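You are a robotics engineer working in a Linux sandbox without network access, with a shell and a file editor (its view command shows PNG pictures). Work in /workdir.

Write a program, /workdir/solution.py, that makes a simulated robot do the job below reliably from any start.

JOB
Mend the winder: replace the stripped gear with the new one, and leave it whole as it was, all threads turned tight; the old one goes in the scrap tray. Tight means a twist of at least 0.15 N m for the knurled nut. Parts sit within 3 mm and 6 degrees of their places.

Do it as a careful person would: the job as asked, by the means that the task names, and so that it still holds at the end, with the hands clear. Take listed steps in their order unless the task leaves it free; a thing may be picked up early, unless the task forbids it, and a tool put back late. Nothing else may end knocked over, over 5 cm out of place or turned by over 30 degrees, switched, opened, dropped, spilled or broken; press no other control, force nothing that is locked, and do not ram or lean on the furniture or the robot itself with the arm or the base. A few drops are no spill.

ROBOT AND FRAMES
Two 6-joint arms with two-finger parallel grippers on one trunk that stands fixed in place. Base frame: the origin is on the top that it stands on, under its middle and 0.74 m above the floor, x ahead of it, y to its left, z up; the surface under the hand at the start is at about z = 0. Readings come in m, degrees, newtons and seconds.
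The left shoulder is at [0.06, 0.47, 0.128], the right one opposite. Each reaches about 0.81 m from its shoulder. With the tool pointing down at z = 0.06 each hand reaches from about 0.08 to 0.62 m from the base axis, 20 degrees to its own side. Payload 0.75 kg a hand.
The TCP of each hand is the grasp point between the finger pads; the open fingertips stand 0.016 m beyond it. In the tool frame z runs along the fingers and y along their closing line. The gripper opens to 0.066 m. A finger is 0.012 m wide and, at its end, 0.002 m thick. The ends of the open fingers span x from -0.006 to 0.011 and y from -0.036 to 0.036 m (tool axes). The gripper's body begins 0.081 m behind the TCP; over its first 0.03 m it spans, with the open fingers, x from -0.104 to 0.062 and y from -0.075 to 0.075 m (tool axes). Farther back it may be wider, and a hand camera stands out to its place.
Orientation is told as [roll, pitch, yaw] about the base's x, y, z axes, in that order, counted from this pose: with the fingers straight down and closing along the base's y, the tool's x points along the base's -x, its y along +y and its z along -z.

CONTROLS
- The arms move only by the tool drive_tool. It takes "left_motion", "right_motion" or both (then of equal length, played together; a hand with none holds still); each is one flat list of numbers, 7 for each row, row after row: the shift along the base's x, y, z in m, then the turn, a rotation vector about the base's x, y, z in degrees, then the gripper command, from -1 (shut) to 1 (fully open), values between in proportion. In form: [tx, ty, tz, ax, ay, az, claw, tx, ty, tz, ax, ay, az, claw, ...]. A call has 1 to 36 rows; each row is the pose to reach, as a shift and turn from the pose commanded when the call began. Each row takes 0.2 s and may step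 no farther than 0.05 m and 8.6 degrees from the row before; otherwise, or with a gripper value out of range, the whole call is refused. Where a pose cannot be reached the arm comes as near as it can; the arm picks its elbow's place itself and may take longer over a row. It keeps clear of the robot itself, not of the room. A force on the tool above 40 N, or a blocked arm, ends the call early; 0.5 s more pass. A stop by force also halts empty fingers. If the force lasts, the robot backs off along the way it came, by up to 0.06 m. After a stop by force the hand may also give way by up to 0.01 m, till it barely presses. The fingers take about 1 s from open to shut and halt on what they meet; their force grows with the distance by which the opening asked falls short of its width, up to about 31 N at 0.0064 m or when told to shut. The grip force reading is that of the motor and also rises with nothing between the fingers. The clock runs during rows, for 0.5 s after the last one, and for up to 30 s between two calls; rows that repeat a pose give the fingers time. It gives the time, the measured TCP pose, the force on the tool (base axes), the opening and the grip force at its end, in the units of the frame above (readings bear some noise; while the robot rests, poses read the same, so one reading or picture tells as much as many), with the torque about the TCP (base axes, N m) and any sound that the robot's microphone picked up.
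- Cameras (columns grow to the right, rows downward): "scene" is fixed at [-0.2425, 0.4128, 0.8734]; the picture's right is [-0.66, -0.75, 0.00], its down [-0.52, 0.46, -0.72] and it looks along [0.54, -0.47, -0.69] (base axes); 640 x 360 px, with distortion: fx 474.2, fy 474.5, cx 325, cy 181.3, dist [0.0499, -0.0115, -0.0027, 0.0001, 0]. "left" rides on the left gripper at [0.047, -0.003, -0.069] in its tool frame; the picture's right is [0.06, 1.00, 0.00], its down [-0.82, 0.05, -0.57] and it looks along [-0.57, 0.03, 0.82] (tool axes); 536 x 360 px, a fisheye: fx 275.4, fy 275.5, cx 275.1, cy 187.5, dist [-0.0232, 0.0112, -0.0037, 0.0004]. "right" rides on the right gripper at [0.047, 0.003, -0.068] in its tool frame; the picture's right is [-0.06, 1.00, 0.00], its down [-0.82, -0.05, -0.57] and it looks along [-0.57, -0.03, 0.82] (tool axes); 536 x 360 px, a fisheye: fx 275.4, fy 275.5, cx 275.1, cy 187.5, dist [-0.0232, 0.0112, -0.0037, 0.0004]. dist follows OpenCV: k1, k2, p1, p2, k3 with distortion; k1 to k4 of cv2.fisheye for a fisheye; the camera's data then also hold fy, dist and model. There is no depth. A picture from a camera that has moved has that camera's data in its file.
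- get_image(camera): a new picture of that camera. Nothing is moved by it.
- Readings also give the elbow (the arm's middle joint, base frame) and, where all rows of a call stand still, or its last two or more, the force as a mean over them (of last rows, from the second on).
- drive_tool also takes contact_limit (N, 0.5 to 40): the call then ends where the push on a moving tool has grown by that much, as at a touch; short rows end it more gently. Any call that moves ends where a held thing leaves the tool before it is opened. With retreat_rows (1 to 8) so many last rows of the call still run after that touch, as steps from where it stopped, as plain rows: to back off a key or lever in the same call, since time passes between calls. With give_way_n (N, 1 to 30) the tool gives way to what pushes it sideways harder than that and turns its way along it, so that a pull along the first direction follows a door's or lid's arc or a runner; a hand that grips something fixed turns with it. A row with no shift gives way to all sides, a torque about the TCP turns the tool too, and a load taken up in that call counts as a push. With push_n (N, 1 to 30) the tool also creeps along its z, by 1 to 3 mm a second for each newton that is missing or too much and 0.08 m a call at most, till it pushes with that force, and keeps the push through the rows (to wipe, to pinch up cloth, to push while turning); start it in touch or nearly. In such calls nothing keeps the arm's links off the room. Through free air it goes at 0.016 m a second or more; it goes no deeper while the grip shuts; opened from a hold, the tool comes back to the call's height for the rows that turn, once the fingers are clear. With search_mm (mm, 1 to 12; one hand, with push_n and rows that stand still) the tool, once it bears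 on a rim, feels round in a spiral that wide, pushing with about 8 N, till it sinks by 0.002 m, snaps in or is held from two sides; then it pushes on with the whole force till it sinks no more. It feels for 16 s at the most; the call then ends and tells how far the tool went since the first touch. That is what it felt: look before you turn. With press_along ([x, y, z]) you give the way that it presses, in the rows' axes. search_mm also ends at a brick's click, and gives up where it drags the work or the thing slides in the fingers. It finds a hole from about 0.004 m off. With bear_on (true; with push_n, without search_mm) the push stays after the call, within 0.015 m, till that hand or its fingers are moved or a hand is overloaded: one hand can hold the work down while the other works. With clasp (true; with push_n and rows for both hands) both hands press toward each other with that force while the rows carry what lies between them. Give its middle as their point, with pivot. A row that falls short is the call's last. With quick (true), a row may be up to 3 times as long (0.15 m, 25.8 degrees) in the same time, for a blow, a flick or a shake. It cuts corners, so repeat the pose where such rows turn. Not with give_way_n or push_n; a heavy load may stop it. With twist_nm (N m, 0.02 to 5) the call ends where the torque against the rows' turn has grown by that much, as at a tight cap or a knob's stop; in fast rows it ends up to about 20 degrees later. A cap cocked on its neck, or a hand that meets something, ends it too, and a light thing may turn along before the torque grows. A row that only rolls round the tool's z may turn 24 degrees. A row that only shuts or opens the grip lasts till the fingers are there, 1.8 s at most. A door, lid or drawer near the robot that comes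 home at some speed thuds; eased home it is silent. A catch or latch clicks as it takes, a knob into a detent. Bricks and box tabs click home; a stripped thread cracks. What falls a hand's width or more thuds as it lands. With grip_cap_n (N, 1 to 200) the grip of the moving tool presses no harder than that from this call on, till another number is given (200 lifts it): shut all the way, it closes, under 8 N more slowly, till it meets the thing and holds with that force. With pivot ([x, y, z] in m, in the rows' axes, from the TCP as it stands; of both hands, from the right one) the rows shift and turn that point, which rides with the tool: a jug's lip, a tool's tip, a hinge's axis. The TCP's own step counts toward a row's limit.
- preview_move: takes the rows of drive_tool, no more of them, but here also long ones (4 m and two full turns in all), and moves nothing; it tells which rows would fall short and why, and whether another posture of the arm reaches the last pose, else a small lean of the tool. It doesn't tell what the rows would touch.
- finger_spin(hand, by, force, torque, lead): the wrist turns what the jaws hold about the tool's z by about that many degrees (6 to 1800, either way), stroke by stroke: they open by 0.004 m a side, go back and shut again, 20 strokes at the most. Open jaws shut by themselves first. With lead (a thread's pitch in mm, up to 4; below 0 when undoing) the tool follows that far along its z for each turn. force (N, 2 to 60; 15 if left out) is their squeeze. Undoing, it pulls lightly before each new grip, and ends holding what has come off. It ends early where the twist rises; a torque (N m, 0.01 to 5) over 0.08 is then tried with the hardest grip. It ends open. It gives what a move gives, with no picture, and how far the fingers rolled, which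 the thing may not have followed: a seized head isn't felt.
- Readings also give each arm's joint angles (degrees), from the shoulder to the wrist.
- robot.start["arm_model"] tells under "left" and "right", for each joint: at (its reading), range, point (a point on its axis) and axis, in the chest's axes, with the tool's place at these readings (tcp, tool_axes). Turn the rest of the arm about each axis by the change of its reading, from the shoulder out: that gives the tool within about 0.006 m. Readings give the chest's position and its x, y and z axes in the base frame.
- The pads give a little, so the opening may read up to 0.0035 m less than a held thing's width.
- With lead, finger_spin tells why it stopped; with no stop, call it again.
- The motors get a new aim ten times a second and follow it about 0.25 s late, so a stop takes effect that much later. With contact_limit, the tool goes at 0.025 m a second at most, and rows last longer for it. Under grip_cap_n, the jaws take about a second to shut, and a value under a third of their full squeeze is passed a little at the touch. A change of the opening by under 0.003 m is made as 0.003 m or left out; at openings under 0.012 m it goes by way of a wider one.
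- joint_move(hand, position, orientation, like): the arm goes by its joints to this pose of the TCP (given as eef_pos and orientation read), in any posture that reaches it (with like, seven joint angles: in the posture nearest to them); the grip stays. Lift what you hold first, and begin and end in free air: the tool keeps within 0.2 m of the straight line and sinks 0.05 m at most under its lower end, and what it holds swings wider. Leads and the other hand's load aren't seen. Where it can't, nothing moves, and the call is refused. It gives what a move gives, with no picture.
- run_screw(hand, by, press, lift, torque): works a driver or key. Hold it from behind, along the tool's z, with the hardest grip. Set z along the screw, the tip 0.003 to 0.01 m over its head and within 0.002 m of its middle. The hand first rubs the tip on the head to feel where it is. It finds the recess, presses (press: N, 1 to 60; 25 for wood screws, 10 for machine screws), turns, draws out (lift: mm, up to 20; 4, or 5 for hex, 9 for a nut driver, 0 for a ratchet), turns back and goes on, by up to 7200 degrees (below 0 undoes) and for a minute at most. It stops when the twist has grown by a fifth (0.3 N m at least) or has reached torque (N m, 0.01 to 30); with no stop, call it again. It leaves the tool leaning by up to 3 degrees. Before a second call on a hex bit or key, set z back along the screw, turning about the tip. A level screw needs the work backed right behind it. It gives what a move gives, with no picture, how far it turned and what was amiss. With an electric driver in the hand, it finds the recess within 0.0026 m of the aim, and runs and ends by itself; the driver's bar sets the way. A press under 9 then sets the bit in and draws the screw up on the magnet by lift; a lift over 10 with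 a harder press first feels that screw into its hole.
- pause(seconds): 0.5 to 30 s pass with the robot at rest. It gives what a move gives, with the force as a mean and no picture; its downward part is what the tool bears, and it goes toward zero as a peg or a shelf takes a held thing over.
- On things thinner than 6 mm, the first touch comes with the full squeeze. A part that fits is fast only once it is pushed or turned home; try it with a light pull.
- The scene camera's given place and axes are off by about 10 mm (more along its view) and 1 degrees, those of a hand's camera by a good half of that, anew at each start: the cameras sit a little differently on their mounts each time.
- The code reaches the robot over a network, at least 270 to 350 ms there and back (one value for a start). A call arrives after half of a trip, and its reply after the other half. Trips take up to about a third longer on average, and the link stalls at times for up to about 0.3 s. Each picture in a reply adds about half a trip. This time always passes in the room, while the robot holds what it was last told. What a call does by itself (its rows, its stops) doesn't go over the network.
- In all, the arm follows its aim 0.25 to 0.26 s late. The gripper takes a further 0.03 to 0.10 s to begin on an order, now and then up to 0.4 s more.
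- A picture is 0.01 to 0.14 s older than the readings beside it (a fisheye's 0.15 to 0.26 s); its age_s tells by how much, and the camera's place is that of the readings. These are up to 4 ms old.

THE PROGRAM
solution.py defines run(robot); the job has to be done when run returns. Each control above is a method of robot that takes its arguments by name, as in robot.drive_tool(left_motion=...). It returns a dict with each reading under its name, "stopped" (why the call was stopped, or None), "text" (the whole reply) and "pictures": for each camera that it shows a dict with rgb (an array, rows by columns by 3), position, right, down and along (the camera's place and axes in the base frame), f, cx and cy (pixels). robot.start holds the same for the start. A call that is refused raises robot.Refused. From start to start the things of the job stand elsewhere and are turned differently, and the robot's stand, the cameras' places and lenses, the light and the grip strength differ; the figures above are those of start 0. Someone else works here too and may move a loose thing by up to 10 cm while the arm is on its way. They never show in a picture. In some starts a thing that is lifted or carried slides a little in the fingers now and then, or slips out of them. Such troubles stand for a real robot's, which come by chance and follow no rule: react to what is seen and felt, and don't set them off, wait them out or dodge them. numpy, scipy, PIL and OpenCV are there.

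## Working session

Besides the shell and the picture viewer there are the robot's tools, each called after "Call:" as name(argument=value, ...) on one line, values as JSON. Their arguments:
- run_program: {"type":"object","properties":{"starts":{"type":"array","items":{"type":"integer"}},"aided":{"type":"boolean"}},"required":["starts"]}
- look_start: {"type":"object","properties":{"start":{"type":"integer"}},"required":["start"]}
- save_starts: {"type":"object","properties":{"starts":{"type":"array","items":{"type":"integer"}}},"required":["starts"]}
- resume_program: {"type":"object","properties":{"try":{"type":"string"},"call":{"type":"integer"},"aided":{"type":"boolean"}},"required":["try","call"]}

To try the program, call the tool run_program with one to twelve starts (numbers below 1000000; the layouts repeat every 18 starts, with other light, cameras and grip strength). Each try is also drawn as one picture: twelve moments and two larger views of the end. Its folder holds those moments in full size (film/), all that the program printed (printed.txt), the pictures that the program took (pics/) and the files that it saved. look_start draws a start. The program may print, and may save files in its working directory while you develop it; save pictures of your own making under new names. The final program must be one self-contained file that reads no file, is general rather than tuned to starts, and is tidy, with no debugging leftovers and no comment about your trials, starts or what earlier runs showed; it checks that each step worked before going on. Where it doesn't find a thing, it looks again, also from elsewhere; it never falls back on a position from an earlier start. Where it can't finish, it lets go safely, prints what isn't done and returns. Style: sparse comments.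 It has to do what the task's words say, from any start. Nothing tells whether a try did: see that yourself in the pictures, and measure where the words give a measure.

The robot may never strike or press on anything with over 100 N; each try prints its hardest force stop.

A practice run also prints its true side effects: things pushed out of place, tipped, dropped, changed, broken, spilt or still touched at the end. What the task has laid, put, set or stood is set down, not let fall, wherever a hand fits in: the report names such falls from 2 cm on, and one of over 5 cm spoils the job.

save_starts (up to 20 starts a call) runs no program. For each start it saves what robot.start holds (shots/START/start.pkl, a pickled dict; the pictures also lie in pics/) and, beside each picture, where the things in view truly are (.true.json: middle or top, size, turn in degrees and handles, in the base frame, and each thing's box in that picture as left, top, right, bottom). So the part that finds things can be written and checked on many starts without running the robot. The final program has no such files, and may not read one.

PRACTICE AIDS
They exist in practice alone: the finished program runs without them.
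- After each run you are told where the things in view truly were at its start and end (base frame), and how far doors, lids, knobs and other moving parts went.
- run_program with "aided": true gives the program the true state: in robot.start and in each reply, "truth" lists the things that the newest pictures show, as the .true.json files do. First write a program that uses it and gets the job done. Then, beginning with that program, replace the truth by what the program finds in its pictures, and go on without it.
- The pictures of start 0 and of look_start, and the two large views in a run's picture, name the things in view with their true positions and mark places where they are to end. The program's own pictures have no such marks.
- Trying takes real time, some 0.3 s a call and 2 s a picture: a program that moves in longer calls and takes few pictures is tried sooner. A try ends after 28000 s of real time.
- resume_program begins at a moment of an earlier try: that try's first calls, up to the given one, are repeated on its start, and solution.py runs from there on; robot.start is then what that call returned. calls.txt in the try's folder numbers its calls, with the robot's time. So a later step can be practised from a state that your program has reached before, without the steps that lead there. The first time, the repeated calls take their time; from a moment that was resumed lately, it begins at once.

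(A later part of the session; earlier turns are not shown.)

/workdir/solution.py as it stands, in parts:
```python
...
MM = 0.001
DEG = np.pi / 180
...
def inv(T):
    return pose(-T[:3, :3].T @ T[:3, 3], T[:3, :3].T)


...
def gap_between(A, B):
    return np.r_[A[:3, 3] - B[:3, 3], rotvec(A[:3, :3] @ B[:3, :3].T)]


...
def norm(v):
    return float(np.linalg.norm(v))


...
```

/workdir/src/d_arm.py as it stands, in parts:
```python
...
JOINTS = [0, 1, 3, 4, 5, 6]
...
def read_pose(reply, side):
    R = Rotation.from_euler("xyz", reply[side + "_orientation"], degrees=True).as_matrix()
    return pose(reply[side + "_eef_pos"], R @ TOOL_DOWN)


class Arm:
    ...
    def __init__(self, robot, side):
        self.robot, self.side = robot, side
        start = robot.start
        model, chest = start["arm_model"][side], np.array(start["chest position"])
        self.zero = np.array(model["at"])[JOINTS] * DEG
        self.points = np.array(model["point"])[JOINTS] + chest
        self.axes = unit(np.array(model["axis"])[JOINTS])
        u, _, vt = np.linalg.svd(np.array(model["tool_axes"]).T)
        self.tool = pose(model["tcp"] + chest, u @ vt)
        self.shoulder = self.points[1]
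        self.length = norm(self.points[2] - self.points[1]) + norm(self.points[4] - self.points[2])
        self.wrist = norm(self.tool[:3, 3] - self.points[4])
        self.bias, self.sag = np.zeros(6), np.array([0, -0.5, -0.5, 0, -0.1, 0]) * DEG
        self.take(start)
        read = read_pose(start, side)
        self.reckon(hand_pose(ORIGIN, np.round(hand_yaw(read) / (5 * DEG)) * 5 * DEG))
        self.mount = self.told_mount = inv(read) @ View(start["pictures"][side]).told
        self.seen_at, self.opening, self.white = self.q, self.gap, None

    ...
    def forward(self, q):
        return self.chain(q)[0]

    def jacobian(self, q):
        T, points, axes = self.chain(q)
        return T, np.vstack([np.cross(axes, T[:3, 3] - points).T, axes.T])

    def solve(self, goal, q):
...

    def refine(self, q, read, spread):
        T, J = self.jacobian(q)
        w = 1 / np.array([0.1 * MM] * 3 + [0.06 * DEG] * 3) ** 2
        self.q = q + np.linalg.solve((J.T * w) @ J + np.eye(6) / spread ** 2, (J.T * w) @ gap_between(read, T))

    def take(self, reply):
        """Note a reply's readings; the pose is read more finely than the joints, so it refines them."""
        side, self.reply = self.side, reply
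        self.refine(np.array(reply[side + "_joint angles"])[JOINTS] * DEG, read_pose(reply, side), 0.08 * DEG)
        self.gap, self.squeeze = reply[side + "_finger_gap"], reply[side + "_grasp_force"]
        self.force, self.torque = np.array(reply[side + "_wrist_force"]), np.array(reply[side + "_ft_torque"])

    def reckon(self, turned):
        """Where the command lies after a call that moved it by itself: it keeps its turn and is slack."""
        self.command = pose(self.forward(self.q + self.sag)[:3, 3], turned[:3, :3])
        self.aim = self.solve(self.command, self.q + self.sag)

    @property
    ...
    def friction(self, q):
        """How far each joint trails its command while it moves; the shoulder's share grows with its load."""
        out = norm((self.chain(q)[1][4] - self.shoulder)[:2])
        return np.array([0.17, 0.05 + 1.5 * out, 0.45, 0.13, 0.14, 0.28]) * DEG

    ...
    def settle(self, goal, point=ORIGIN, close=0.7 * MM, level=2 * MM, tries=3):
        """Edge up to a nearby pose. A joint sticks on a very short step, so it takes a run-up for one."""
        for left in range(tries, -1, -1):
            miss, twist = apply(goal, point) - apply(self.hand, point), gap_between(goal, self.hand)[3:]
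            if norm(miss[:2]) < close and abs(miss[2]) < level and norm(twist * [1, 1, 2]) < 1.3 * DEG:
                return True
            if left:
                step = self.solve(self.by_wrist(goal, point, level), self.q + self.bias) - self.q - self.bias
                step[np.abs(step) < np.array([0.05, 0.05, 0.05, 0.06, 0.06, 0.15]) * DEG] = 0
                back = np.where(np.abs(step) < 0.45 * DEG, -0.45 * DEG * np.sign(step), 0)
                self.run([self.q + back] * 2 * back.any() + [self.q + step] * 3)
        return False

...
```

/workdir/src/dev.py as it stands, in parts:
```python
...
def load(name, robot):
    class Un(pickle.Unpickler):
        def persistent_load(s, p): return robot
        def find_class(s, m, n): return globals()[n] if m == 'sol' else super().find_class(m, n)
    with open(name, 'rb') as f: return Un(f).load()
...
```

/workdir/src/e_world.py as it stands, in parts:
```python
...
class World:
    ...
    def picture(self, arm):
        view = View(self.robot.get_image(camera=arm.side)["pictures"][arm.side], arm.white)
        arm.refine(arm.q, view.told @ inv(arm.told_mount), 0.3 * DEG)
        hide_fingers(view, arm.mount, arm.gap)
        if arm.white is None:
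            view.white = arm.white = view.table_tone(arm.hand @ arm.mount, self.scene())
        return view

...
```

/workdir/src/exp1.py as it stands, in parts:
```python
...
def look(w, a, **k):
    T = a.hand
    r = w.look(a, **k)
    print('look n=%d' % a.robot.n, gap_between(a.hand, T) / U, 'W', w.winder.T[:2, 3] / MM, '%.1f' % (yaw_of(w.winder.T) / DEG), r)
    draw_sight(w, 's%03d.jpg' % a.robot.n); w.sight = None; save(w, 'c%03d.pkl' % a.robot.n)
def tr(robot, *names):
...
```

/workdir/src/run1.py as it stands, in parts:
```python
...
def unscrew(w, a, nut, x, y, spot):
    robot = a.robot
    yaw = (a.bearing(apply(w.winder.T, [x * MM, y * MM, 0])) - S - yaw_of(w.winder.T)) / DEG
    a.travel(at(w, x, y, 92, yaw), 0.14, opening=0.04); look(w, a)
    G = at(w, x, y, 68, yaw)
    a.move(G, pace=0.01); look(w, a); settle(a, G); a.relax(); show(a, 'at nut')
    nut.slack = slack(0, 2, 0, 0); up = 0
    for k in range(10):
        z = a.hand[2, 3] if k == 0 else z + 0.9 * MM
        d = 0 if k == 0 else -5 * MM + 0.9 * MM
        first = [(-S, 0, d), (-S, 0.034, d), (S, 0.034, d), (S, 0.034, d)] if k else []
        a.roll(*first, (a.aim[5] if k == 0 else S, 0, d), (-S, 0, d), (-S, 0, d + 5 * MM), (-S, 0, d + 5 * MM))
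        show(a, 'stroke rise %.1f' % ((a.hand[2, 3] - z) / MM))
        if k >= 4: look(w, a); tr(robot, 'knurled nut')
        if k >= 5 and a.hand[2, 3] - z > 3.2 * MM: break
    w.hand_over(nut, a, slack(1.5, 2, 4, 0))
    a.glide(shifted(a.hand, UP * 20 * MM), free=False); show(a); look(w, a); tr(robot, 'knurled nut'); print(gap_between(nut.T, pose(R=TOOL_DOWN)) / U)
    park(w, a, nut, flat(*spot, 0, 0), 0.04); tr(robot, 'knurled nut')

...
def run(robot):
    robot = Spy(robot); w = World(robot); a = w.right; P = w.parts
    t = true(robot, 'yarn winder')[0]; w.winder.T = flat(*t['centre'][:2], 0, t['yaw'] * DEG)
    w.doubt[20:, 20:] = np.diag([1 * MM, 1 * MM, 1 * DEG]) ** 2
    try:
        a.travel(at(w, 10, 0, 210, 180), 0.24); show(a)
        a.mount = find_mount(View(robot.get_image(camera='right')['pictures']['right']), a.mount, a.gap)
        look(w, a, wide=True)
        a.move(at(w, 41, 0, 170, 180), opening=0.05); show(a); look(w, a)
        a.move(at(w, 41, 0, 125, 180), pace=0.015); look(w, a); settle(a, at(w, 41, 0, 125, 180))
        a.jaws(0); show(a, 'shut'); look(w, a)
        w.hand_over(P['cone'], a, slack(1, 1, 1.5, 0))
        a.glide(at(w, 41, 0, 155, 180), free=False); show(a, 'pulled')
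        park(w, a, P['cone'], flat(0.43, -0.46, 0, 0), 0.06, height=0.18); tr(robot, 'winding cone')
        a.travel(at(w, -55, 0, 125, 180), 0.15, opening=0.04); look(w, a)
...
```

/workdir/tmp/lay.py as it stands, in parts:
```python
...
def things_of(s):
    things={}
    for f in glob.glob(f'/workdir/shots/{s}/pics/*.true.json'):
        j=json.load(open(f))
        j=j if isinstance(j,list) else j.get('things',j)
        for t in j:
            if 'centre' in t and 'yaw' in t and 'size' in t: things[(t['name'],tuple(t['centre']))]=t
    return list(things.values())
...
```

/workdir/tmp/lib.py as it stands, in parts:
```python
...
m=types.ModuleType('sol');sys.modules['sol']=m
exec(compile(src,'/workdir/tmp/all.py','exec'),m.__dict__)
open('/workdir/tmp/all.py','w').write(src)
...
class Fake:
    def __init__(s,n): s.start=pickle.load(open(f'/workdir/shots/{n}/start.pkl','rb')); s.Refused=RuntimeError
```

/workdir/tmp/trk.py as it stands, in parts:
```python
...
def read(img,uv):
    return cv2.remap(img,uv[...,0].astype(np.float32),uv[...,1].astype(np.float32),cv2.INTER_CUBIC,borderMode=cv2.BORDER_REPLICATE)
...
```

```bash
cd /workdir && python3 - <<'E'
s=open('/workdir/src/e_world.py').read()
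s=s.replace("""        arm.refine(arm.q, view.told @ inv(arm.told_mount), 0.3 * DEG)
""","")
open('/workdir/src/e_world.py','w').write(s)
s=open('/workdir/src/d_arm.py').read()
s=s.replace("self.mount = self.told_mount =","self.mount =").replace("[self.q + back] * 2 * back.any()","[self.q + back] * (2 if back.any() else 0)")
a=s.index('    def refine');b=s.index('    def reckon')
s=s[:a]+'''    def take(self, reply):
        """Note a reply's readings; the pose is read more finely than the joints, so it refines them."""
        side, self.reply = self.side, reply
        q = np.array(reply[side + "_joint angles"])[JOINTS] * DEG
        T, J = self.jacobian(q)
        w = 1 / np.array([0.1 * MM] * 3 + [0.06 * DEG] * 3) ** 2
        error = gap_between(read_pose(reply, side), T)
        self.q = q + np.linalg.solve((J.T * w) @ J + np.eye(6) / (0.08 * DEG) ** 2, (J.T * w) @ error)
        self.gap, self.squeeze = reply[side + "_finger_gap"], reply[side + "_grasp_force"]
        self.force, self.torque = np.array(reply[side + "_wrist_force"]), np.array(reply[side + "_ft_torque"])

'''+s[b:]
open('/workdir/src/d_arm.py','w').write(s)
E
cat > tmp/mock.py <<'E'
"""Dry run of solution.py against a kinematic stand-in with a simple renderer: catches slips of the pen."""
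import runpy,pickle,sys,numpy as np,cv2,os,json
from scipy.spatial.transform import Rotation
sys.path.insert(0,'/workdir/tmp')
from lay import things_of
n=int(sys.argv[1]);os.makedirs('/workdir/tmp/mock',exist_ok=True);os.chdir('/workdir/tmp/mock')
G=runpy.run_path('/workdir/solution.py');G=G['run'].__globals__
class Refused(Exception):pass
class Robot:
    Refused=Refused
    def __init__(s):
        s.start=pickle.load(open(f'/workdir/shots/{n}/start.pkl','rb'));s.start['truth']=things_of(n)
        s.arms={k:G['Arm'](s,k) for k in('left','right')};s.t=0;s.r=dict(s.start);s.r.pop('pictures')
        s.C={k:a.command.copy() for k,a in s.arms.items()}
    def reply(s):
        s.r.update(stopped=None,text='',clock=s.t);return dict(s.r)
    def drive_tool(s,left_motion=None,right_motion=None,**k):
        for side,m in(('left',left_motion),('right',right_motion)):
            if m is None:continue
            m=np.array(m).reshape(-1,7);assert 1<=len(m)<=36,len(m);assert abs(m[:,6]).max()<=1
            a=s.arms[side];C0=last=s.C[side]
            for row in m:
                T=G['nudged'](C0,np.r_[row[:3],np.radians(row[3:6])]);d=G['gap_between'](T,last);last=T
                roll=np.linalg.norm(d[:3])<1e-4 and np.linalg.norm(np.cross(d[3:],T[:3,2]))<1e-3
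                assert np.linalg.norm(d[:3])<=.05 and np.degrees(np.linalg.norm(d[3:]))<=(24 if roll else 8.6),d
                a.aim=a.solve(T,a.aim);s.t+=.2
                assert abs(a.aim[5])<np.radians(175),a.aim
            s.C[side]=T;s.t+=.85
            e=a.aim-a.sag-a.q;b=a.friction(a.q);a.q=a.q+e-e.clip(-b,b);T=a.forward(a.q)
            q=np.zeros(7);q[[0,1,3,4,5,6]]=np.degrees(a.q)
            s.r.update({side+'_eef_pos':T[:3,3],side+'_orientation':Rotation.from_matrix(T[:3,:3]@G['TOOL_DOWN']).as_euler('xyz',degrees=True),side+'_joint angles':q,side+'_finger_gap':max(.02,(row[6]+1)*.033)})
        return s.reply()
    def pause(s,seconds): s.t+=seconds;return s.reply()
    def finger_spin(s,**k): return s.reply()
    def get_image(s,camera): return {'pictures':{camera:s.start['pictures'][camera]},'text':'','stopped':None}
def look(self,arm,*a,**k): return {}
G['World'].look=look;G['draw_sight']=lambda *a:0;G['save']=lambda *a:0
r=Robot();G['run'](r);print('sim time',r.t)
E
./build.sh src/dev.py src/exp1.py src/run1.py; python3 tmp/mock.py 10 | tail -30 | cut -c1-200
```

```text
    true gear cover [0.225, -0.05, 0.055] -100.0 0 [0.044, 0.066]
    true crank gear [0.232, -0.01, 0.048] -100.0 0 [0.018, 0.078]
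look n=74 [0. 0. 0. 0. 0. 0.] W [223. -65.] -100.0 {}
  down miss 3.8 t=265 n=75 hand [ 130.67 -278.23   25.74] yaw 90.0 tilt 0.5 F [ 0.4  0.5 -0.4] gap 20.0 sq 0 lead [ 0.17  1.42  0.45 -0.13 -0.14  0.28]
  relaxed t=266 n=76 hand [ 131.11 -277.06   28.29] yaw 90.0 tilt 1.2 F [ 0.4  0.5 -0.4] gap 20.0 sq 0 lead [-0.    0.71  0.   -0.    0.    0.  ]
   t=267 n=77 hand [ 131.11 -277.05   28.3 ] yaw 90.0 tilt 1.2 F [ 0.4  0.5 -0.4] gap 30.0 sq 0 lead [-0.    0.72  0.   -0.   -0.   -0.  ]
look n=78 [0. 0. 0. 0. 0. 0.] W [223. -65.] -100.0 {}
    true gear cover [0.225, -0.05, 0.055] -100.0 0 [0.044, 0.066]
look n=79 [0. 0. 0. 0. 0. 0.] W [223. -65.] -100.0 {}
look n=80 [0. 0. 0. 0. 0. 0.] W [223. -65.] -100.0 {}
look n=81 [0. 0. 0. 0. 0. 0.] W [223. -65.] -100.0 {}
look n=82 [0. 0. 0. 0. 0. 0.] W [223. -65.] -100.0 {}
look n=83 [0. 0. 0. 0. 0. 0.] W [223. -65.] -100.0 {}
look n=84 [0. 0. 0. 0. 0. 0.] W [223. -65.] -100.0 {}
look n=85 [0. 0. 0. 0. 0. 0.] W [223. -65.] -100.0 {}
look n=86 [0. 0. 0. 0. 0. 0.] W [223. -65.] -100.0 {}
{'name': 'yarn winder', 'centre': [0.223, -0.065, 0.058], 'size': [0.27, 0.12, 0.117], 'yaw': -100.0, 'tilt': 0, 'foot_top_z': [0.0, 0.117], 'box': [-9, -57, 61, 46]}
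{'name': 'crank gear', 'centre': [0.232, -0.01, 0.048], 'size': [0.075, 0.075, 0.06], 'yaw': -100.0, 'tilt': 0, 'foot_top_z': [0.018, 0.078]}
{'name': 'new gear', 'centre': [0.284, 0.201, 0.017], 'size': [0.047, 0.047, 0.025], 'yaw': -78.0, 'tilt': 0, 'foot_top_z': [0.004, 0.029], 'box': [55, -33, 105, 20]}
{'name': 'gear cover', 'centre': [0.225, -0.05, 0.055], 'size': [0.21, 0.103, 0.022], 'yaw': -100.0, 'tilt': 0, 'foot_top_z': [0.044, 0.066]}
{'name': 'knurled nut', 'centre': [0.273, 0.033, 0.056], 'size': [0.026, 0.026, 0.014], 'yaw': -100.0, 'tilt': 0, 'foot_top_z': [0.049, 0.063]}
{'name': 'knurled nut', 'centre': [0.177, -0.135, 0.056], 'size': [0.026, 0.026, 0.014], 'yaw': -100.0, 'tilt': 0, 'foot_top_z': [0.049, 0.063]}
{'name': 'winder crank', 'centre': [0.236, 0.012, 0.089], 'size': [0.069, 0.024, 0.051], 'yaw': -100.0, 'tilt': 0, 'foot_top_z': [0.064, 0.115]}
{'name': 'winding cone', 'centre': [0.216, -0.105, 0.103], 'size': [0.06, 0.06, 0.094], 'yaw': -100.0, 'tilt': 0, 'foot_top_z': [0.056, 0.15]}
{'name': 'scrap tray', 'centre': [0.288, -0.386, 0.018], 'size': [0.13, 0.11, 0.035], 'yaw': -117.0, 'tilt': 0, 'foot_top_z': [0.0, 0.035]}
{'name': 'yellow plug', 'centre': [0.222, -0.553, 0.006], 'size': [0.012, 0.012, 0.052], 'yaw': -130.0, 'tilt': 90, 'foot_top_z': [0.0, 0.012]}
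{'name': 'yellow plug', 'centre': [0.222, -0.581, 0.006], 'size': [0.012, 0.012, 0.052], 'yaw': 109.0, 'tilt': 90, 'foot_top_z': [0.0, 0.012]}
{'name': 'white plug', 'centre': [0.222, -0.601, 0.006], 'size': [0.012, 0.012, 0.052], 'yaw': 129.0, 'tilt': 90, 'foot_top_z': [0.0, 0.012]}
{'name': 'white plug', 'centre': [0.222, -0.629, 0.006], 'size': [0.012, 0.012, 0.052], 'yaw': 104.0, 'tilt': 90, 'foot_top_z': [0.0, 0.012]}
sim time 293.8499999999941
```

Call:
run_program(starts=[10,28,46,64], aided=true)

```text
start 10: the program ran to its end; ended at 317 s after 134 calls; force stops 0; side effects: none; picture: runs/012_start10/film.png
truly, at the start (base frame, m): yarn winder middle [0.223, -0.065, 0.058], turned -100.0 degrees; crank gear middle [0.232, -0.01, 0.048], turned -100.0 degrees; new gear middle [0.284, 0.201, 0.017], turned -78.0 degrees; gear cover middle [0.225, -0.05, 0.055], turned -100.0 degrees; knurled nut middle [0.273, 0.033, 0.056], turned -100.0 degrees; knurled nut middle [0.177, -0.135, 0.056], turned -100.0 degrees; winder crank middle [0.236, 0.012, 0.089], turned -100.0 degrees; winding cone middle [0.216, -0.105, 0.103], turned -100.0 degrees; scrap tray inside top [0.288, -0.386, 0.004], turned -117.0 degrees; scrap tray middle [0.288, -0.386, 0.018], turned -117.0 degrees; yellow plug middle [0.222, -0.553, 0.006], turned -130.0 degrees; yellow plug lead middle [0.354, -0.567, 0.002]; yellow plug middle [0.222, -0.581, 0.006], turned 109.0 degrees; white plug middle [0.222, -0.601, 0.006], turned 129.0 degrees; white plug lead middle [0.354, -0.615, 0.002]; white plug middle [0.222, -0.629, 0.006], turned 104.0 degrees
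truly, at the end (base frame, m): yarn winder middle [0.222, -0.067, 0.058], turned -100.0 degrees; crank gear middle [0.232, -0.013, 0.048], turned -100.0 degrees; spindle gear middle [0.215, -0.108, 0.044], turned -100.0 degrees; new gear middle [0.284, 0.201, 0.017], turned -78.0 degrees; gear cover middle [0.123, -0.287, 0.011], turned 1.0 degrees; knurled nut middle [0.398, -0.115, 0.007], turned -151.0 degrees; knurled nut middle [0.401, -0.194, 0.007], turned 160.0 degrees; winder crank middle [0.439, -0.313, 0.021], turned -90.0 degrees; winding cone middle [0.439, -0.45, 0.047], turned -164.0 degrees; stripped gear middle [0.222, -0.07, 0.031], turned -100.0 degrees; scrap tray middle [0.288, -0.386, 0.018], turned -117.0 degrees; blue spares tray middle [0.284, 0.201, 0.007], turned -78.0 degrees; winder leaflet middle [0.583, 0.107, 0.133], turned -100.0 degrees; yellow plug middle [0.222, -0.553, 0.006], turned -130.0 degrees
r': (129, 133)}
look n=128 [ 0.08  1.5  -0.08  0.28  0.06  0.05] W [222.7  -65.53] -101.1 {'winder': (85, 91)}
look n=130 [ 0.91  0.68 -0.93  0.78  1.07  0.  ] W [222.62 -65.6 ] -101.1 {'winder': (234, 247)}
look n=132 [ 0.9  -0.46 -0.46 -0.19  0.4  -0.02] W [222.59 -65.46] -101.2 {'winder': (225, 240)}
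look n=134 [ 0.74 -1.48 -0.33  0.03  0.24 -0.11] W [222.52 -65.36] -101.3 {'winder': (237, 262)}
{'name': 'yarn winder', 'centre': [0.222, -0.067, 0.058], 'size': [0.27, 0.12, 0.117], 'yaw': -100.0, 'tilt': 0, 'foot_top_z': [0.0, 0.117]}
{'name': 'crank gear', 'centre': [0.232, -0.013, 0.048], 'size': [0.075, 0.075, 0.06], 'yaw': -100.0, 'tilt': 0, 'foot_top_z': [0.018, 0.078]}
{'name': 'spindle gear', 'centre': [0.215, -0.108, 0.044], 'size': [0.035, 0.035, 0.052], 'yaw': -100.0, 'tilt': 0, 'foot_top_z': [0.018, 0.07]}
{'name': 'new gear', 'centre': [0.284, 0.201, 0.017], 'size': [0.047, 0.047, 0.025], 'yaw': -78.0, 'tilt': 0, 'foot_top_z': [0.004, 0.029]}
{'name': 'gear cover', 'centre': [0.123, -0.287, 0.011], 'size': [0.21, 0.103, 0.022], 'yaw': 1.0, 'tilt': 0, 'foot_top_z': [0.0, 0.022]}
{'name': 'knurled nut', 'centre': [0.398, -0.115, 0.007], 'size': [0.026, 0.026, 0.014], 'yaw': -151.0, 'tilt': 0, 'foot_top_z': [0.0, 0.014]}
{'name': 'knurled nut', 'centre': [0.401, -0.194, 0.007], 'size': [0.026, 0.026, 0.014], 'yaw': 160.0, 'tilt': 0, 'foot_top_z': [0.0, 0.014]}
{'name': 'winder crank', 'centre': [0.439, -0.313, 0.021], 'size': [0.069, 0.024, 0.051], 'yaw': -90.0, 'tilt': 19, 'foot_top_z': [-0.015, 0.056]}
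{'name': 'winding cone', 'centre': [0.439, -0.45, 0.047], 'size': [0.06, 0.06, 0.094], 'yaw': -164.0, 'tilt': 0, 'foot_top_z': [0.0, 0.094]}
{'name': 'stripped gear', 'centre': [0.222, -0.07, 0.031], 'size': [0.047, 0.047, 0.025], 'yaw': -100.0, 'tilt': 0, 'foot_top_z': [0.018, 0.043]}
{'name': 'scrap tray inside', 'top': [0.288, -0.386, 0.004], 'size': [0.122, 0.102], 'yaw': -117.0}
{'name': 'scrap tray', 'centre': [0.288, -0.386, 0.018], 'size': [0.13, 0.11, 0.035], 'yaw': -117.0, 'tilt': 0, 'foot_top_z': [0.0, 0.035]}
{'name': 'blue spares tray', 'centre': [0.284, 0.201, 0.007], 'size': [0.12, 0.12, 0.014], 'yaw': -78.0, 'tilt': 0, 'foot_top_z': [0.0, 0.014]}
{'name': 'winder leaflet', 'centre': [0.583, 0.107, 0.133], 'size': [0.42, 0.193, 0.265], 'yaw': -100.0, 'tilt': 0, 'foot_top_z': [0.0, 0.265]}
{'name': 'yellow plug', 'centre': [0.222, -0.553, 0.006], 'size': [0.012, 0.012, 0.052], 'yaw': -130.0, 'tilt': 90, 'foot_top_z': [0.0, 0.012]}

start 28: the program ran to its end; ended at 359 s after 147 calls; force stops 0; side effects: none; picture: runs/012_start28/film.png
truly, at the start (base frame, m): yarn winder middle [0.223, -0.065, 0.058], turned -100.0 degrees; crank gear middle [0.232, -0.01, 0.048], turned -100.0 degrees; new gear middle [0.284, 0.201, 0.017], turned -78.0 degrees; gear cover middle [0.225, -0.05, 0.055], turned -100.0 degrees; knurled nut middle [0.273, 0.033, 0.056], turned -100.0 degrees; knurled nut middle [0.177, -0.135, 0.056], turned -100.0 degrees; winder crank middle [0.236, 0.012, 0.089], turned -100.0 degrees; winding cone middle [0.216, -0.105, 0.103], turned -100.0 degrees; scrap tray inside top [0.288, -0.386, 0.004], turned -117.0 degrees; scrap tray middle [0.288, -0.386, 0.018], turned -117.0 degrees; yellow plug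 middle [0.222, -0.553, 0.006], turned -130.0 degrees; yellow plug lead middle [0.354, -0.567, 0.002]; yellow plug middle [0.222, -0.581, 0.006], turned 109.0 degrees; white plug middle [0.222, -0.601, 0.006], turned 129.0 degrees; blue spares tray middle [0.284, 0.201, 0.007], turned -78.0 degrees; white plug lead middle [0.354, -0.615, 0.002]
truly, at the end (base frame, m): yarn winder middle [0.222, -0.065, 0.058], turned -100.0 degrees; crank gear middle [0.232, -0.012, 0.048], turned -100.0 degrees; spindle gear middle [0.215, -0.106, 0.044], turned -100.0 degrees; new gear middle [0.284, 0.201, 0.017], turned -78.0 degrees; gear cover middle [0.125, -0.284, 0.011], turned 1.0 degrees; knurled nut middle [0.399, -0.114, 0.007], turned 89.0 degrees; knurled nut middle [0.4, -0.191, 0.007], turned 76.0 degrees; winder crank middle [0.437, -0.311, 0.021], turned -87.0 degrees; winding cone middle [0.439, -0.453, 0.047], turned -164.0 degrees; stripped gear middle [0.222, -0.069, 0.031], turned -100.0 degrees; scrap tray inside top [0.288, -0.386, 0.004], turned -117.0 degrees; scrap tray middle [0.288, -0.386, 0.018], turned -117.0 degrees; blue spares tray middle [0.284, 0.201, 0.007], turned -78.0 degrees; winder leaflet middle [0.583, 0.107, 0.133], turned -100.0 degrees; yellow plug middle [0.222, -0.553, 0.006], turned -130.0 degrees
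nder': (134, 137)}
look n=141 [ 1.34  4.58 -5.19  0.51  0.02  0.11] W [222.25 -65.41] -101.1 {'winder': (84, 86)}
look n=143 [ 1.11 -0.88 -1.53  0.85  1.08 -0.04] W [222.21 -65.28] -101.1 {'winder': (207, 230)}
look n=145 [ 1.2   2.15  0.46 -0.17  0.13  0.09] W [222.28 -65.05] -101.2 {'winder': (203, 221)}
look n=147 [ 0.91 -0.73 -0.5  -0.15  0.07 -0.08] W [222.24 -64.94] -101.3 {'winder': (233, 268)}
{'name': 'yarn winder', 'centre': [0.222, -0.065, 0.058], 'size': [0.27, 0.12, 0.117], 'yaw': -100.0, 'tilt': 0, 'foot_top_z': [0.0, 0.117]}
{'name': 'crank gear', 'centre': [0.232, -0.012, 0.048], 'size': [0.075, 0.075, 0.06], 'yaw': -100.0, 'tilt': 0, 'foot_top_z': [0.018, 0.078]}
{'name': 'spindle gear', 'centre': [0.215, -0.106, 0.044], 'size': [0.035, 0.035, 0.052], 'yaw': -100.0, 'tilt': 0, 'foot_top_z': [0.018, 0.07]}
{'name': 'new gear', 'centre': [0.284, 0.201, 0.017], 'size': [0.047, 0.047, 0.025], 'yaw': -78.0, 'tilt': 0, 'foot_top_z': [0.004, 0.029]}
{'name': 'gear cover', 'centre': [0.125, -0.284, 0.011], 'size': [0.21, 0.103, 0.022], 'yaw': 1.0, 'tilt': 0, 'foot_top_z': [0.0, 0.022]}
{'name': 'knurled nut', 'centre': [0.399, -0.114, 0.007], 'size': [0.026, 0.026, 0.014], 'yaw': 89.0, 'tilt': 0, 'foot_top_z': [0.0, 0.014]}
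{'name': 'knurled nut', 'centre': [0.4, -0.191, 0.007], 'size': [0.026, 0.026, 0.014], 'yaw': 76.0, 'tilt': 0, 'foot_top_z': [0.0, 0.014]}
{'name': 'winder crank', 'centre': [0.437, -0.311, 0.021], 'size': [0.069, 0.024, 0.051], 'yaw': -87.0, 'tilt': 19, 'foot_top_z': [-0.015, 0.056]}
{'name': 'winding cone', 'centre': [0.439, -0.453, 0.047], 'size': [0.06, 0.06, 0.094], 'yaw': -164.0, 'tilt': 0, 'foot_top_z': [0.0, 0.094]}
{'name': 'stripped gear', 'centre': [0.222, -0.069, 0.031], 'size': [0.047, 0.047, 0.025], 'yaw': -100.0, 'tilt': 0, 'foot_top_z': [0.018, 0.043]}
{'name': 'scrap tray inside', 'top': [0.288, -0.386, 0.004], 'size': [0.122, 0.102], 'yaw': -117.0}
{'name': 'scrap tray', 'centre': [0.288, -0.386, 0.018], 'size': [0.13, 0.11, 0.035], 'yaw': -117.0, 'tilt': 0, 'foot_top_z': [0.0, 0.035]}
{'name': 'blue spares tray', 'centre': [0.284, 0.201, 0.007], 'size': [0.12, 0.12, 0.014], 'yaw': -78.0, 'tilt': 0, 'foot_top_z': [0.0, 0.014]}
{'name': 'winder leaflet', 'centre': [0.583, 0.107, 0.133], 'size': [0.42, 0.193, 0.265], 'yaw': -100.0, 'tilt': 0, 'foot_top_z': [0.0, 0.265]}
{'name': 'yellow plug', 'centre': [0.222, -0.553, 0.006], 'size': [0.012, 0.012, 0.052], 'yaw': -130.0, 'tilt': 90, 'foot_top_z': [0.0, 0.012]}

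start 46: the program ran to its end; ended at 354 s after 143 calls; force stops 0; side effects: none; picture: runs/012_start46/film.png
truly, at the start (base frame, m): yarn winder middle [0.223, -0.065, 0.058], turned -100.0 degrees; crank gear middle [0.232, -0.01, 0.048], turned -100.0 degrees; new gear middle [0.284, 0.201, 0.017], turned -78.0 degrees; gear cover middle [0.225, -0.05, 0.055], turned -100.0 degrees; knurled nut middle [0.273, 0.033, 0.056], turned -100.0 degrees; knurled nut middle [0.177, -0.135, 0.056], turned -100.0 degrees; winder crank middle [0.236, 0.012, 0.089], turned -100.0 degrees; winding cone middle [0.216, -0.105, 0.103], turned -100.0 degrees; scrap tray inside top [0.288, -0.386, 0.004], turned -117.0 degrees; scrap tray middle [0.288, -0.386, 0.018], turned -117.0 degrees; yellow plug lead middle [0.354, -0.567, 0.002]; yellow plug middle [0.222, -0.553, 0.006], turned -130.0 degrees; yellow plug middle [0.222, -0.581, 0.006], turned 109.0 degrees; white plug lead middle [0.354, -0.615, 0.002]; white plug middle [0.222, -0.601, 0.006], turned 129.0 degrees; yellow plug middle [0.494, -0.553, 0.006], turned -130.0 degrees
truly, at the end (base frame, m): yarn winder middle [0.221, -0.071, 0.058], turned -100.0 degrees; crank gear middle [0.23, -0.017, 0.048], turned -100.0 degrees; spindle gear middle [0.214, -0.112, 0.044], turned -100.0 degrees; new gear middle [0.284, 0.201, 0.017], turned -78.0 degrees; gear cover middle [0.121, -0.291, 0.011], turned 1.0 degrees; knurled nut middle [0.396, -0.116, 0.007], turned 91.0 degrees; knurled nut middle [0.395, -0.19, 0.007], turned 118.0 degrees; winder crank middle [0.437, -0.313, 0.021], turned -90.0 degrees; winding cone middle [0.444, -0.452, 0.047], turned -163.0 degrees;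 stripped gear middle [0.22, -0.074, 0.031], turned -100.0 degrees; scrap tray inside top [0.288, -0.386, 0.004], turned -117.0 degrees; scrap tray middle [0.288, -0.386, 0.018], turned -117.0 degrees; blue spares tray middle [0.284, 0.201, 0.007], turned -78.0 degrees; yellow plug middle [0.222, -0.553, 0.006], turned -130.0 degrees; winder leaflet middle [0.583, 0.107, 0.133], turned -100.0 degrees
8 {'winder': (127, 131)}
look n=137 [0.58 0.51 1.17 0.24 0.01 0.06] W [223.06 -67.6 ] -100.8 {'winder': (84, 89)}
look n=139 [ 2.63  0.34  2.66  0.73  0.39 -0.03] W [222.98 -67.64] -100.8 {'winder': (129, 136)}
look n=141 [ 0.01 -3.61 -1.55 -0.13  0.48 -0.05] W [222.92 -67.67] -100.8 {'winder': (162, 172)}
look n=143 [ 0.36 -1.67 -0.18  0.07  0.15 -0.03] W [222.83 -67.62] -100.9 {'winder': (160, 200)}
{'name': 'yarn winder', 'centre': [0.221, -0.071, 0.058], 'size': [0.27, 0.12, 0.117], 'yaw': -100.0, 'tilt': 0, 'foot_top_z': [0.0, 0.117]}
{'name': 'crank gear', 'centre': [0.23, -0.017, 0.048], 'size': [0.075, 0.075, 0.06], 'yaw': -100.0, 'tilt': 0, 'foot_top_z': [0.018, 0.078]}
{'name': 'spindle gear', 'centre': [0.214, -0.112, 0.044], 'size': [0.035, 0.035, 0.052], 'yaw': -100.0, 'tilt': 0, 'foot_top_z': [0.018, 0.07]}
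{'name': 'new gear', 'centre': [0.284, 0.201, 0.017], 'size': [0.047, 0.047, 0.025], 'yaw': -78.0, 'tilt': 0, 'foot_top_z': [0.004, 0.029]}
{'name': 'gear cover', 'centre': [0.121, -0.291, 0.011], 'size': [0.21, 0.103, 0.022], 'yaw': 1.0, 'tilt': 0, 'foot_top_z': [0.0, 0.022]}
{'name': 'knurled nut', 'centre': [0.396, -0.116, 0.007], 'size': [0.026, 0.026, 0.014], 'yaw': 91.0, 'tilt': 0, 'foot_top_z': [0.0, 0.014]}
{'name': 'knurled nut', 'centre': [0.395, -0.19, 0.007], 'size': [0.026, 0.026, 0.014], 'yaw': 118.0, 'tilt': 0, 'foot_top_z': [0.0, 0.014]}
{'name': 'winder crank', 'centre': [0.437, -0.313, 0.021], 'size': [0.069, 0.024, 0.051], 'yaw': -90.0, 'tilt': 19, 'foot_top_z': [-0.015, 0.056]}
{'name': 'winding cone', 'centre': [0.444, -0.452, 0.047], 'size': [0.06, 0.06, 0.094], 'yaw': -163.0, 'tilt': 0, 'foot_top_z': [0.0, 0.094]}
{'name': 'stripped gear', 'centre': [0.22, -0.074, 0.031], 'size': [0.047, 0.047, 0.025], 'yaw': -100.0, 'tilt': 0, 'foot_top_z': [0.018, 0.043]}
{'name': 'scrap tray inside', 'top': [0.288, -0.386, 0.004], 'size': [0.122, 0.102], 'yaw': -117.0}
{'name': 'scrap tray', 'centre': [0.288, -0.386, 0.018], 'size': [0.13, 0.11, 0.035], 'yaw': -117.0, 'tilt': 0, 'foot_top_z': [0.0, 0.035]}
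{'name': 'blue spares tray', 'centre': [0.284, 0.201, 0.007], 'size': [0.12, 0.12, 0.014], 'yaw': -78.0, 'tilt': 0, 'foot_top_z': [0.0, 0.014]}
{'name': 'yellow plug', 'centre': [0.222, -0.553, 0.006], 'size': [0.012, 0.012, 0.052], 'yaw': -130.0, 'tilt': 90, 'foot_top_z': [0.0, 0.012]}
{'name': 'winder leaflet', 'centre': [0.583, 0.107, 0.133], 'size': [0.42, 0.193, 0.265], 'yaw': -100.0, 'tilt': 0, 'foot_top_z': [0.0, 0.265]}

start 64: the program ran to its end; ended at 327 s after 134 calls; force stops 2, the hardest at 45 N; side effects: none; picture: runs/012_start64/film.png
truly, at the start (base frame, m): yarn winder middle [0.223, -0.065, 0.058], turned -100.0 degrees; crank gear middle [0.232, -0.01, 0.048], turned -100.0 degrees; new gear middle [0.284, 0.201, 0.017], turned -78.0 degrees; gear cover middle [0.225, -0.05, 0.055], turned -100.0 degrees; knurled nut middle [0.273, 0.033, 0.056], turned -100.0 degrees; knurled nut middle [0.177, -0.135, 0.056], turned -100.0 degrees; winder crank middle [0.236, 0.012, 0.089], turned -100.0 degrees; winding cone middle [0.216, -0.105, 0.103], turned -100.0 degrees; scrap tray inside top [0.288, -0.386, 0.004], turned -117.0 degrees; scrap tray middle [0.288, -0.386, 0.018], turned -117.0 degrees; yellow plug middle [0.222, -0.553, 0.006], turned -130.0 degrees; blue spares tray middle [0.284, 0.201, 0.007], turned -78.0 degrees; yellow plug middle [0.222, -0.581, 0.006], turned 109.0 degrees; yellow plug lead middle [0.354, -0.567, 0.002]; white plug middle [0.222, -0.601, 0.006], turned 129.0 degrees
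truly, at the end (base frame, m): yarn winder middle [0.148, -0.251, 0.058], turned -62.0 degrees; crank gear middle [0.121, -0.203, 0.048], turned -66.0 degrees; spindle gear middle [0.168, -0.287, 0.044], turned -63.0 degrees; new gear middle [0.284, 0.201, 0.017], turned -78.0 degrees; gear cover middle [0.14, -0.238, 0.055], turned -61.0 degrees; knurled nut middle [0.127, -0.143, 0.061], turned -87.0 degrees; knurled nut middle [0.401, -0.192, 0.007], turned 70.0 degrees; winder crank middle [0.419, -0.387, 0.011], turned -93.0 degrees; winding cone middle [0.439, -0.453, 0.047], turned -163.0 degrees; scrap tray inside top [0.297, -0.394, 0.004], turned -121.0 degrees; scrap tray middle [0.297, -0.394, 0.018], turned -121.0 degrees; blue spares tray middle [0.284, 0.201, 0.007], turned -78.0 degrees; winder leaflet middle [0.583, 0.108, 0.133], turned -100.0 degrees
': (3, 102)}
    true gear cover [0.145, -0.235, 0.073] -58.0 9 [0.044, 0.102]
look n=120 [0. 0. 0. 0. 0. 0.] W [222.25 -66.38] -101.2 {'winder': (0, 84)}
look n=122 [0. 0. 0. 0. 0. 0.] W [222.25 -66.38] -101.2 {'winder': (0, 89)}
look n=124 [0. 0. 0. 0. 0. 0.] W [222.25 -66.38] -101.2 {'winder': (0, 95)}
look n=126 [0. 0. 0. 0. 0. 0.] W [222.25 -66.38] -101.2 {}
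look n=128 [0. 0. 0. 0. 0. 0.] W [222.25 -66.38] -101.2 {'winder': (0, 141)}
look n=130 [ 0.12  0.42  0.78  0.13 -0.13  0.08] W [222.24 -66.39] -101.2 {'winder': (2, 36)}
look n=132 [0. 0. 0. 0. 0. 0.] W [222.24 -66.39] -101.2 {'winder': (0, 238)}
look n=134 [0. 0. 0. 0. 0. 0.] W [222.24 -66.39] -101.2 {'winder': (0, 286)}
{'name': 'yarn winder', 'centre': [0.148, -0.251, 0.058], 'size': [0.27, 0.12, 0.117], 'yaw': -62.0, 'tilt': 0, 'foot_top_z': [0.0, 0.117]}
{'name': 'crank gear', 'centre': [0.121, -0.203, 0.048], 'size': [0.075, 0.075, 0.06], 'yaw': -66.0, 'tilt': 0, 'foot_top_z': [0.018, 0.078]}
{'name': 'spindle gear', 'centre': [0.168, -0.287, 0.044], 'size': [0.035, 0.035, 0.052], 'yaw': -63.0, 'tilt': 0, 'foot_top_z': [0.018, 0.07]}
{'name': 'new gear', 'centre': [0.284, 0.201, 0.017], 'size': [0.047, 0.047, 0.025], 'yaw': -78.0, 'tilt': 0, 'foot_top_z': [0.004, 0.029]}
{'name': 'gear cover', 'centre': [0.14, -0.238, 0.055], 'size': [0.21, 0.103, 0.022], 'yaw': -61.0, 'tilt': 0, 'foot_top_z': [0.044, 0.066]}
{'name': 'knurled nut', 'centre': [0.127, -0.143, 0.061], 'size': [0.026, 0.026, 0.014], 'yaw': -87.0, 'tilt': 0, 'foot_top_z': [0.054, 0.068]}
{'name': 'knurled nut', 'centre': [0.401, -0.192, 0.007], 'size': [0.026, 0.026, 0.014], 'yaw': 70.0, 'tilt': 0, 'foot_top_z': [0.0, 0.014]}
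{'name': 'winder crank', 'centre': [0.419, -0.387, 0.011], 'size': [0.069, 0.024, 0.051], 'yaw': -93.0, 'tilt': 90, 'foot_top_z': [-0.004, 0.025]}
{'name': 'winding cone', 'centre': [0.439, -0.453, 0.047], 'size': [0.06, 0.06, 0.094], 'yaw': -163.0, 'tilt': 0, 'foot_top_z': [0.0, 0.094]}
{'name': 'scrap tray inside', 'top': [0.297, -0.394, 0.004], 'size': [0.122, 0.102], 'yaw': -121.0}
{'name': 'scrap tray', 'centre': [0.297, -0.394, 0.018], 'size': [0.13, 0.11, 0.035], 'yaw': -121.0, 'tilt': 0, 'foot_top_z': [0.0, 0.035]}
{'name': 'blue spares tray', 'centre': [0.284, 0.201, 0.007], 'size': [0.12, 0.12, 0.014], 'yaw': -78.0, 'tilt': 0, 'foot_top_z': [0.0, 0.014]}
{'name': 'winder leaflet', 'centre': [0.583, 0.108, 0.133], 'size': [0.42, 0.193, 0.265], 'yaw': -100.0, 'tilt': 0, 'foot_top_z': [0.0, 0.265]}
```

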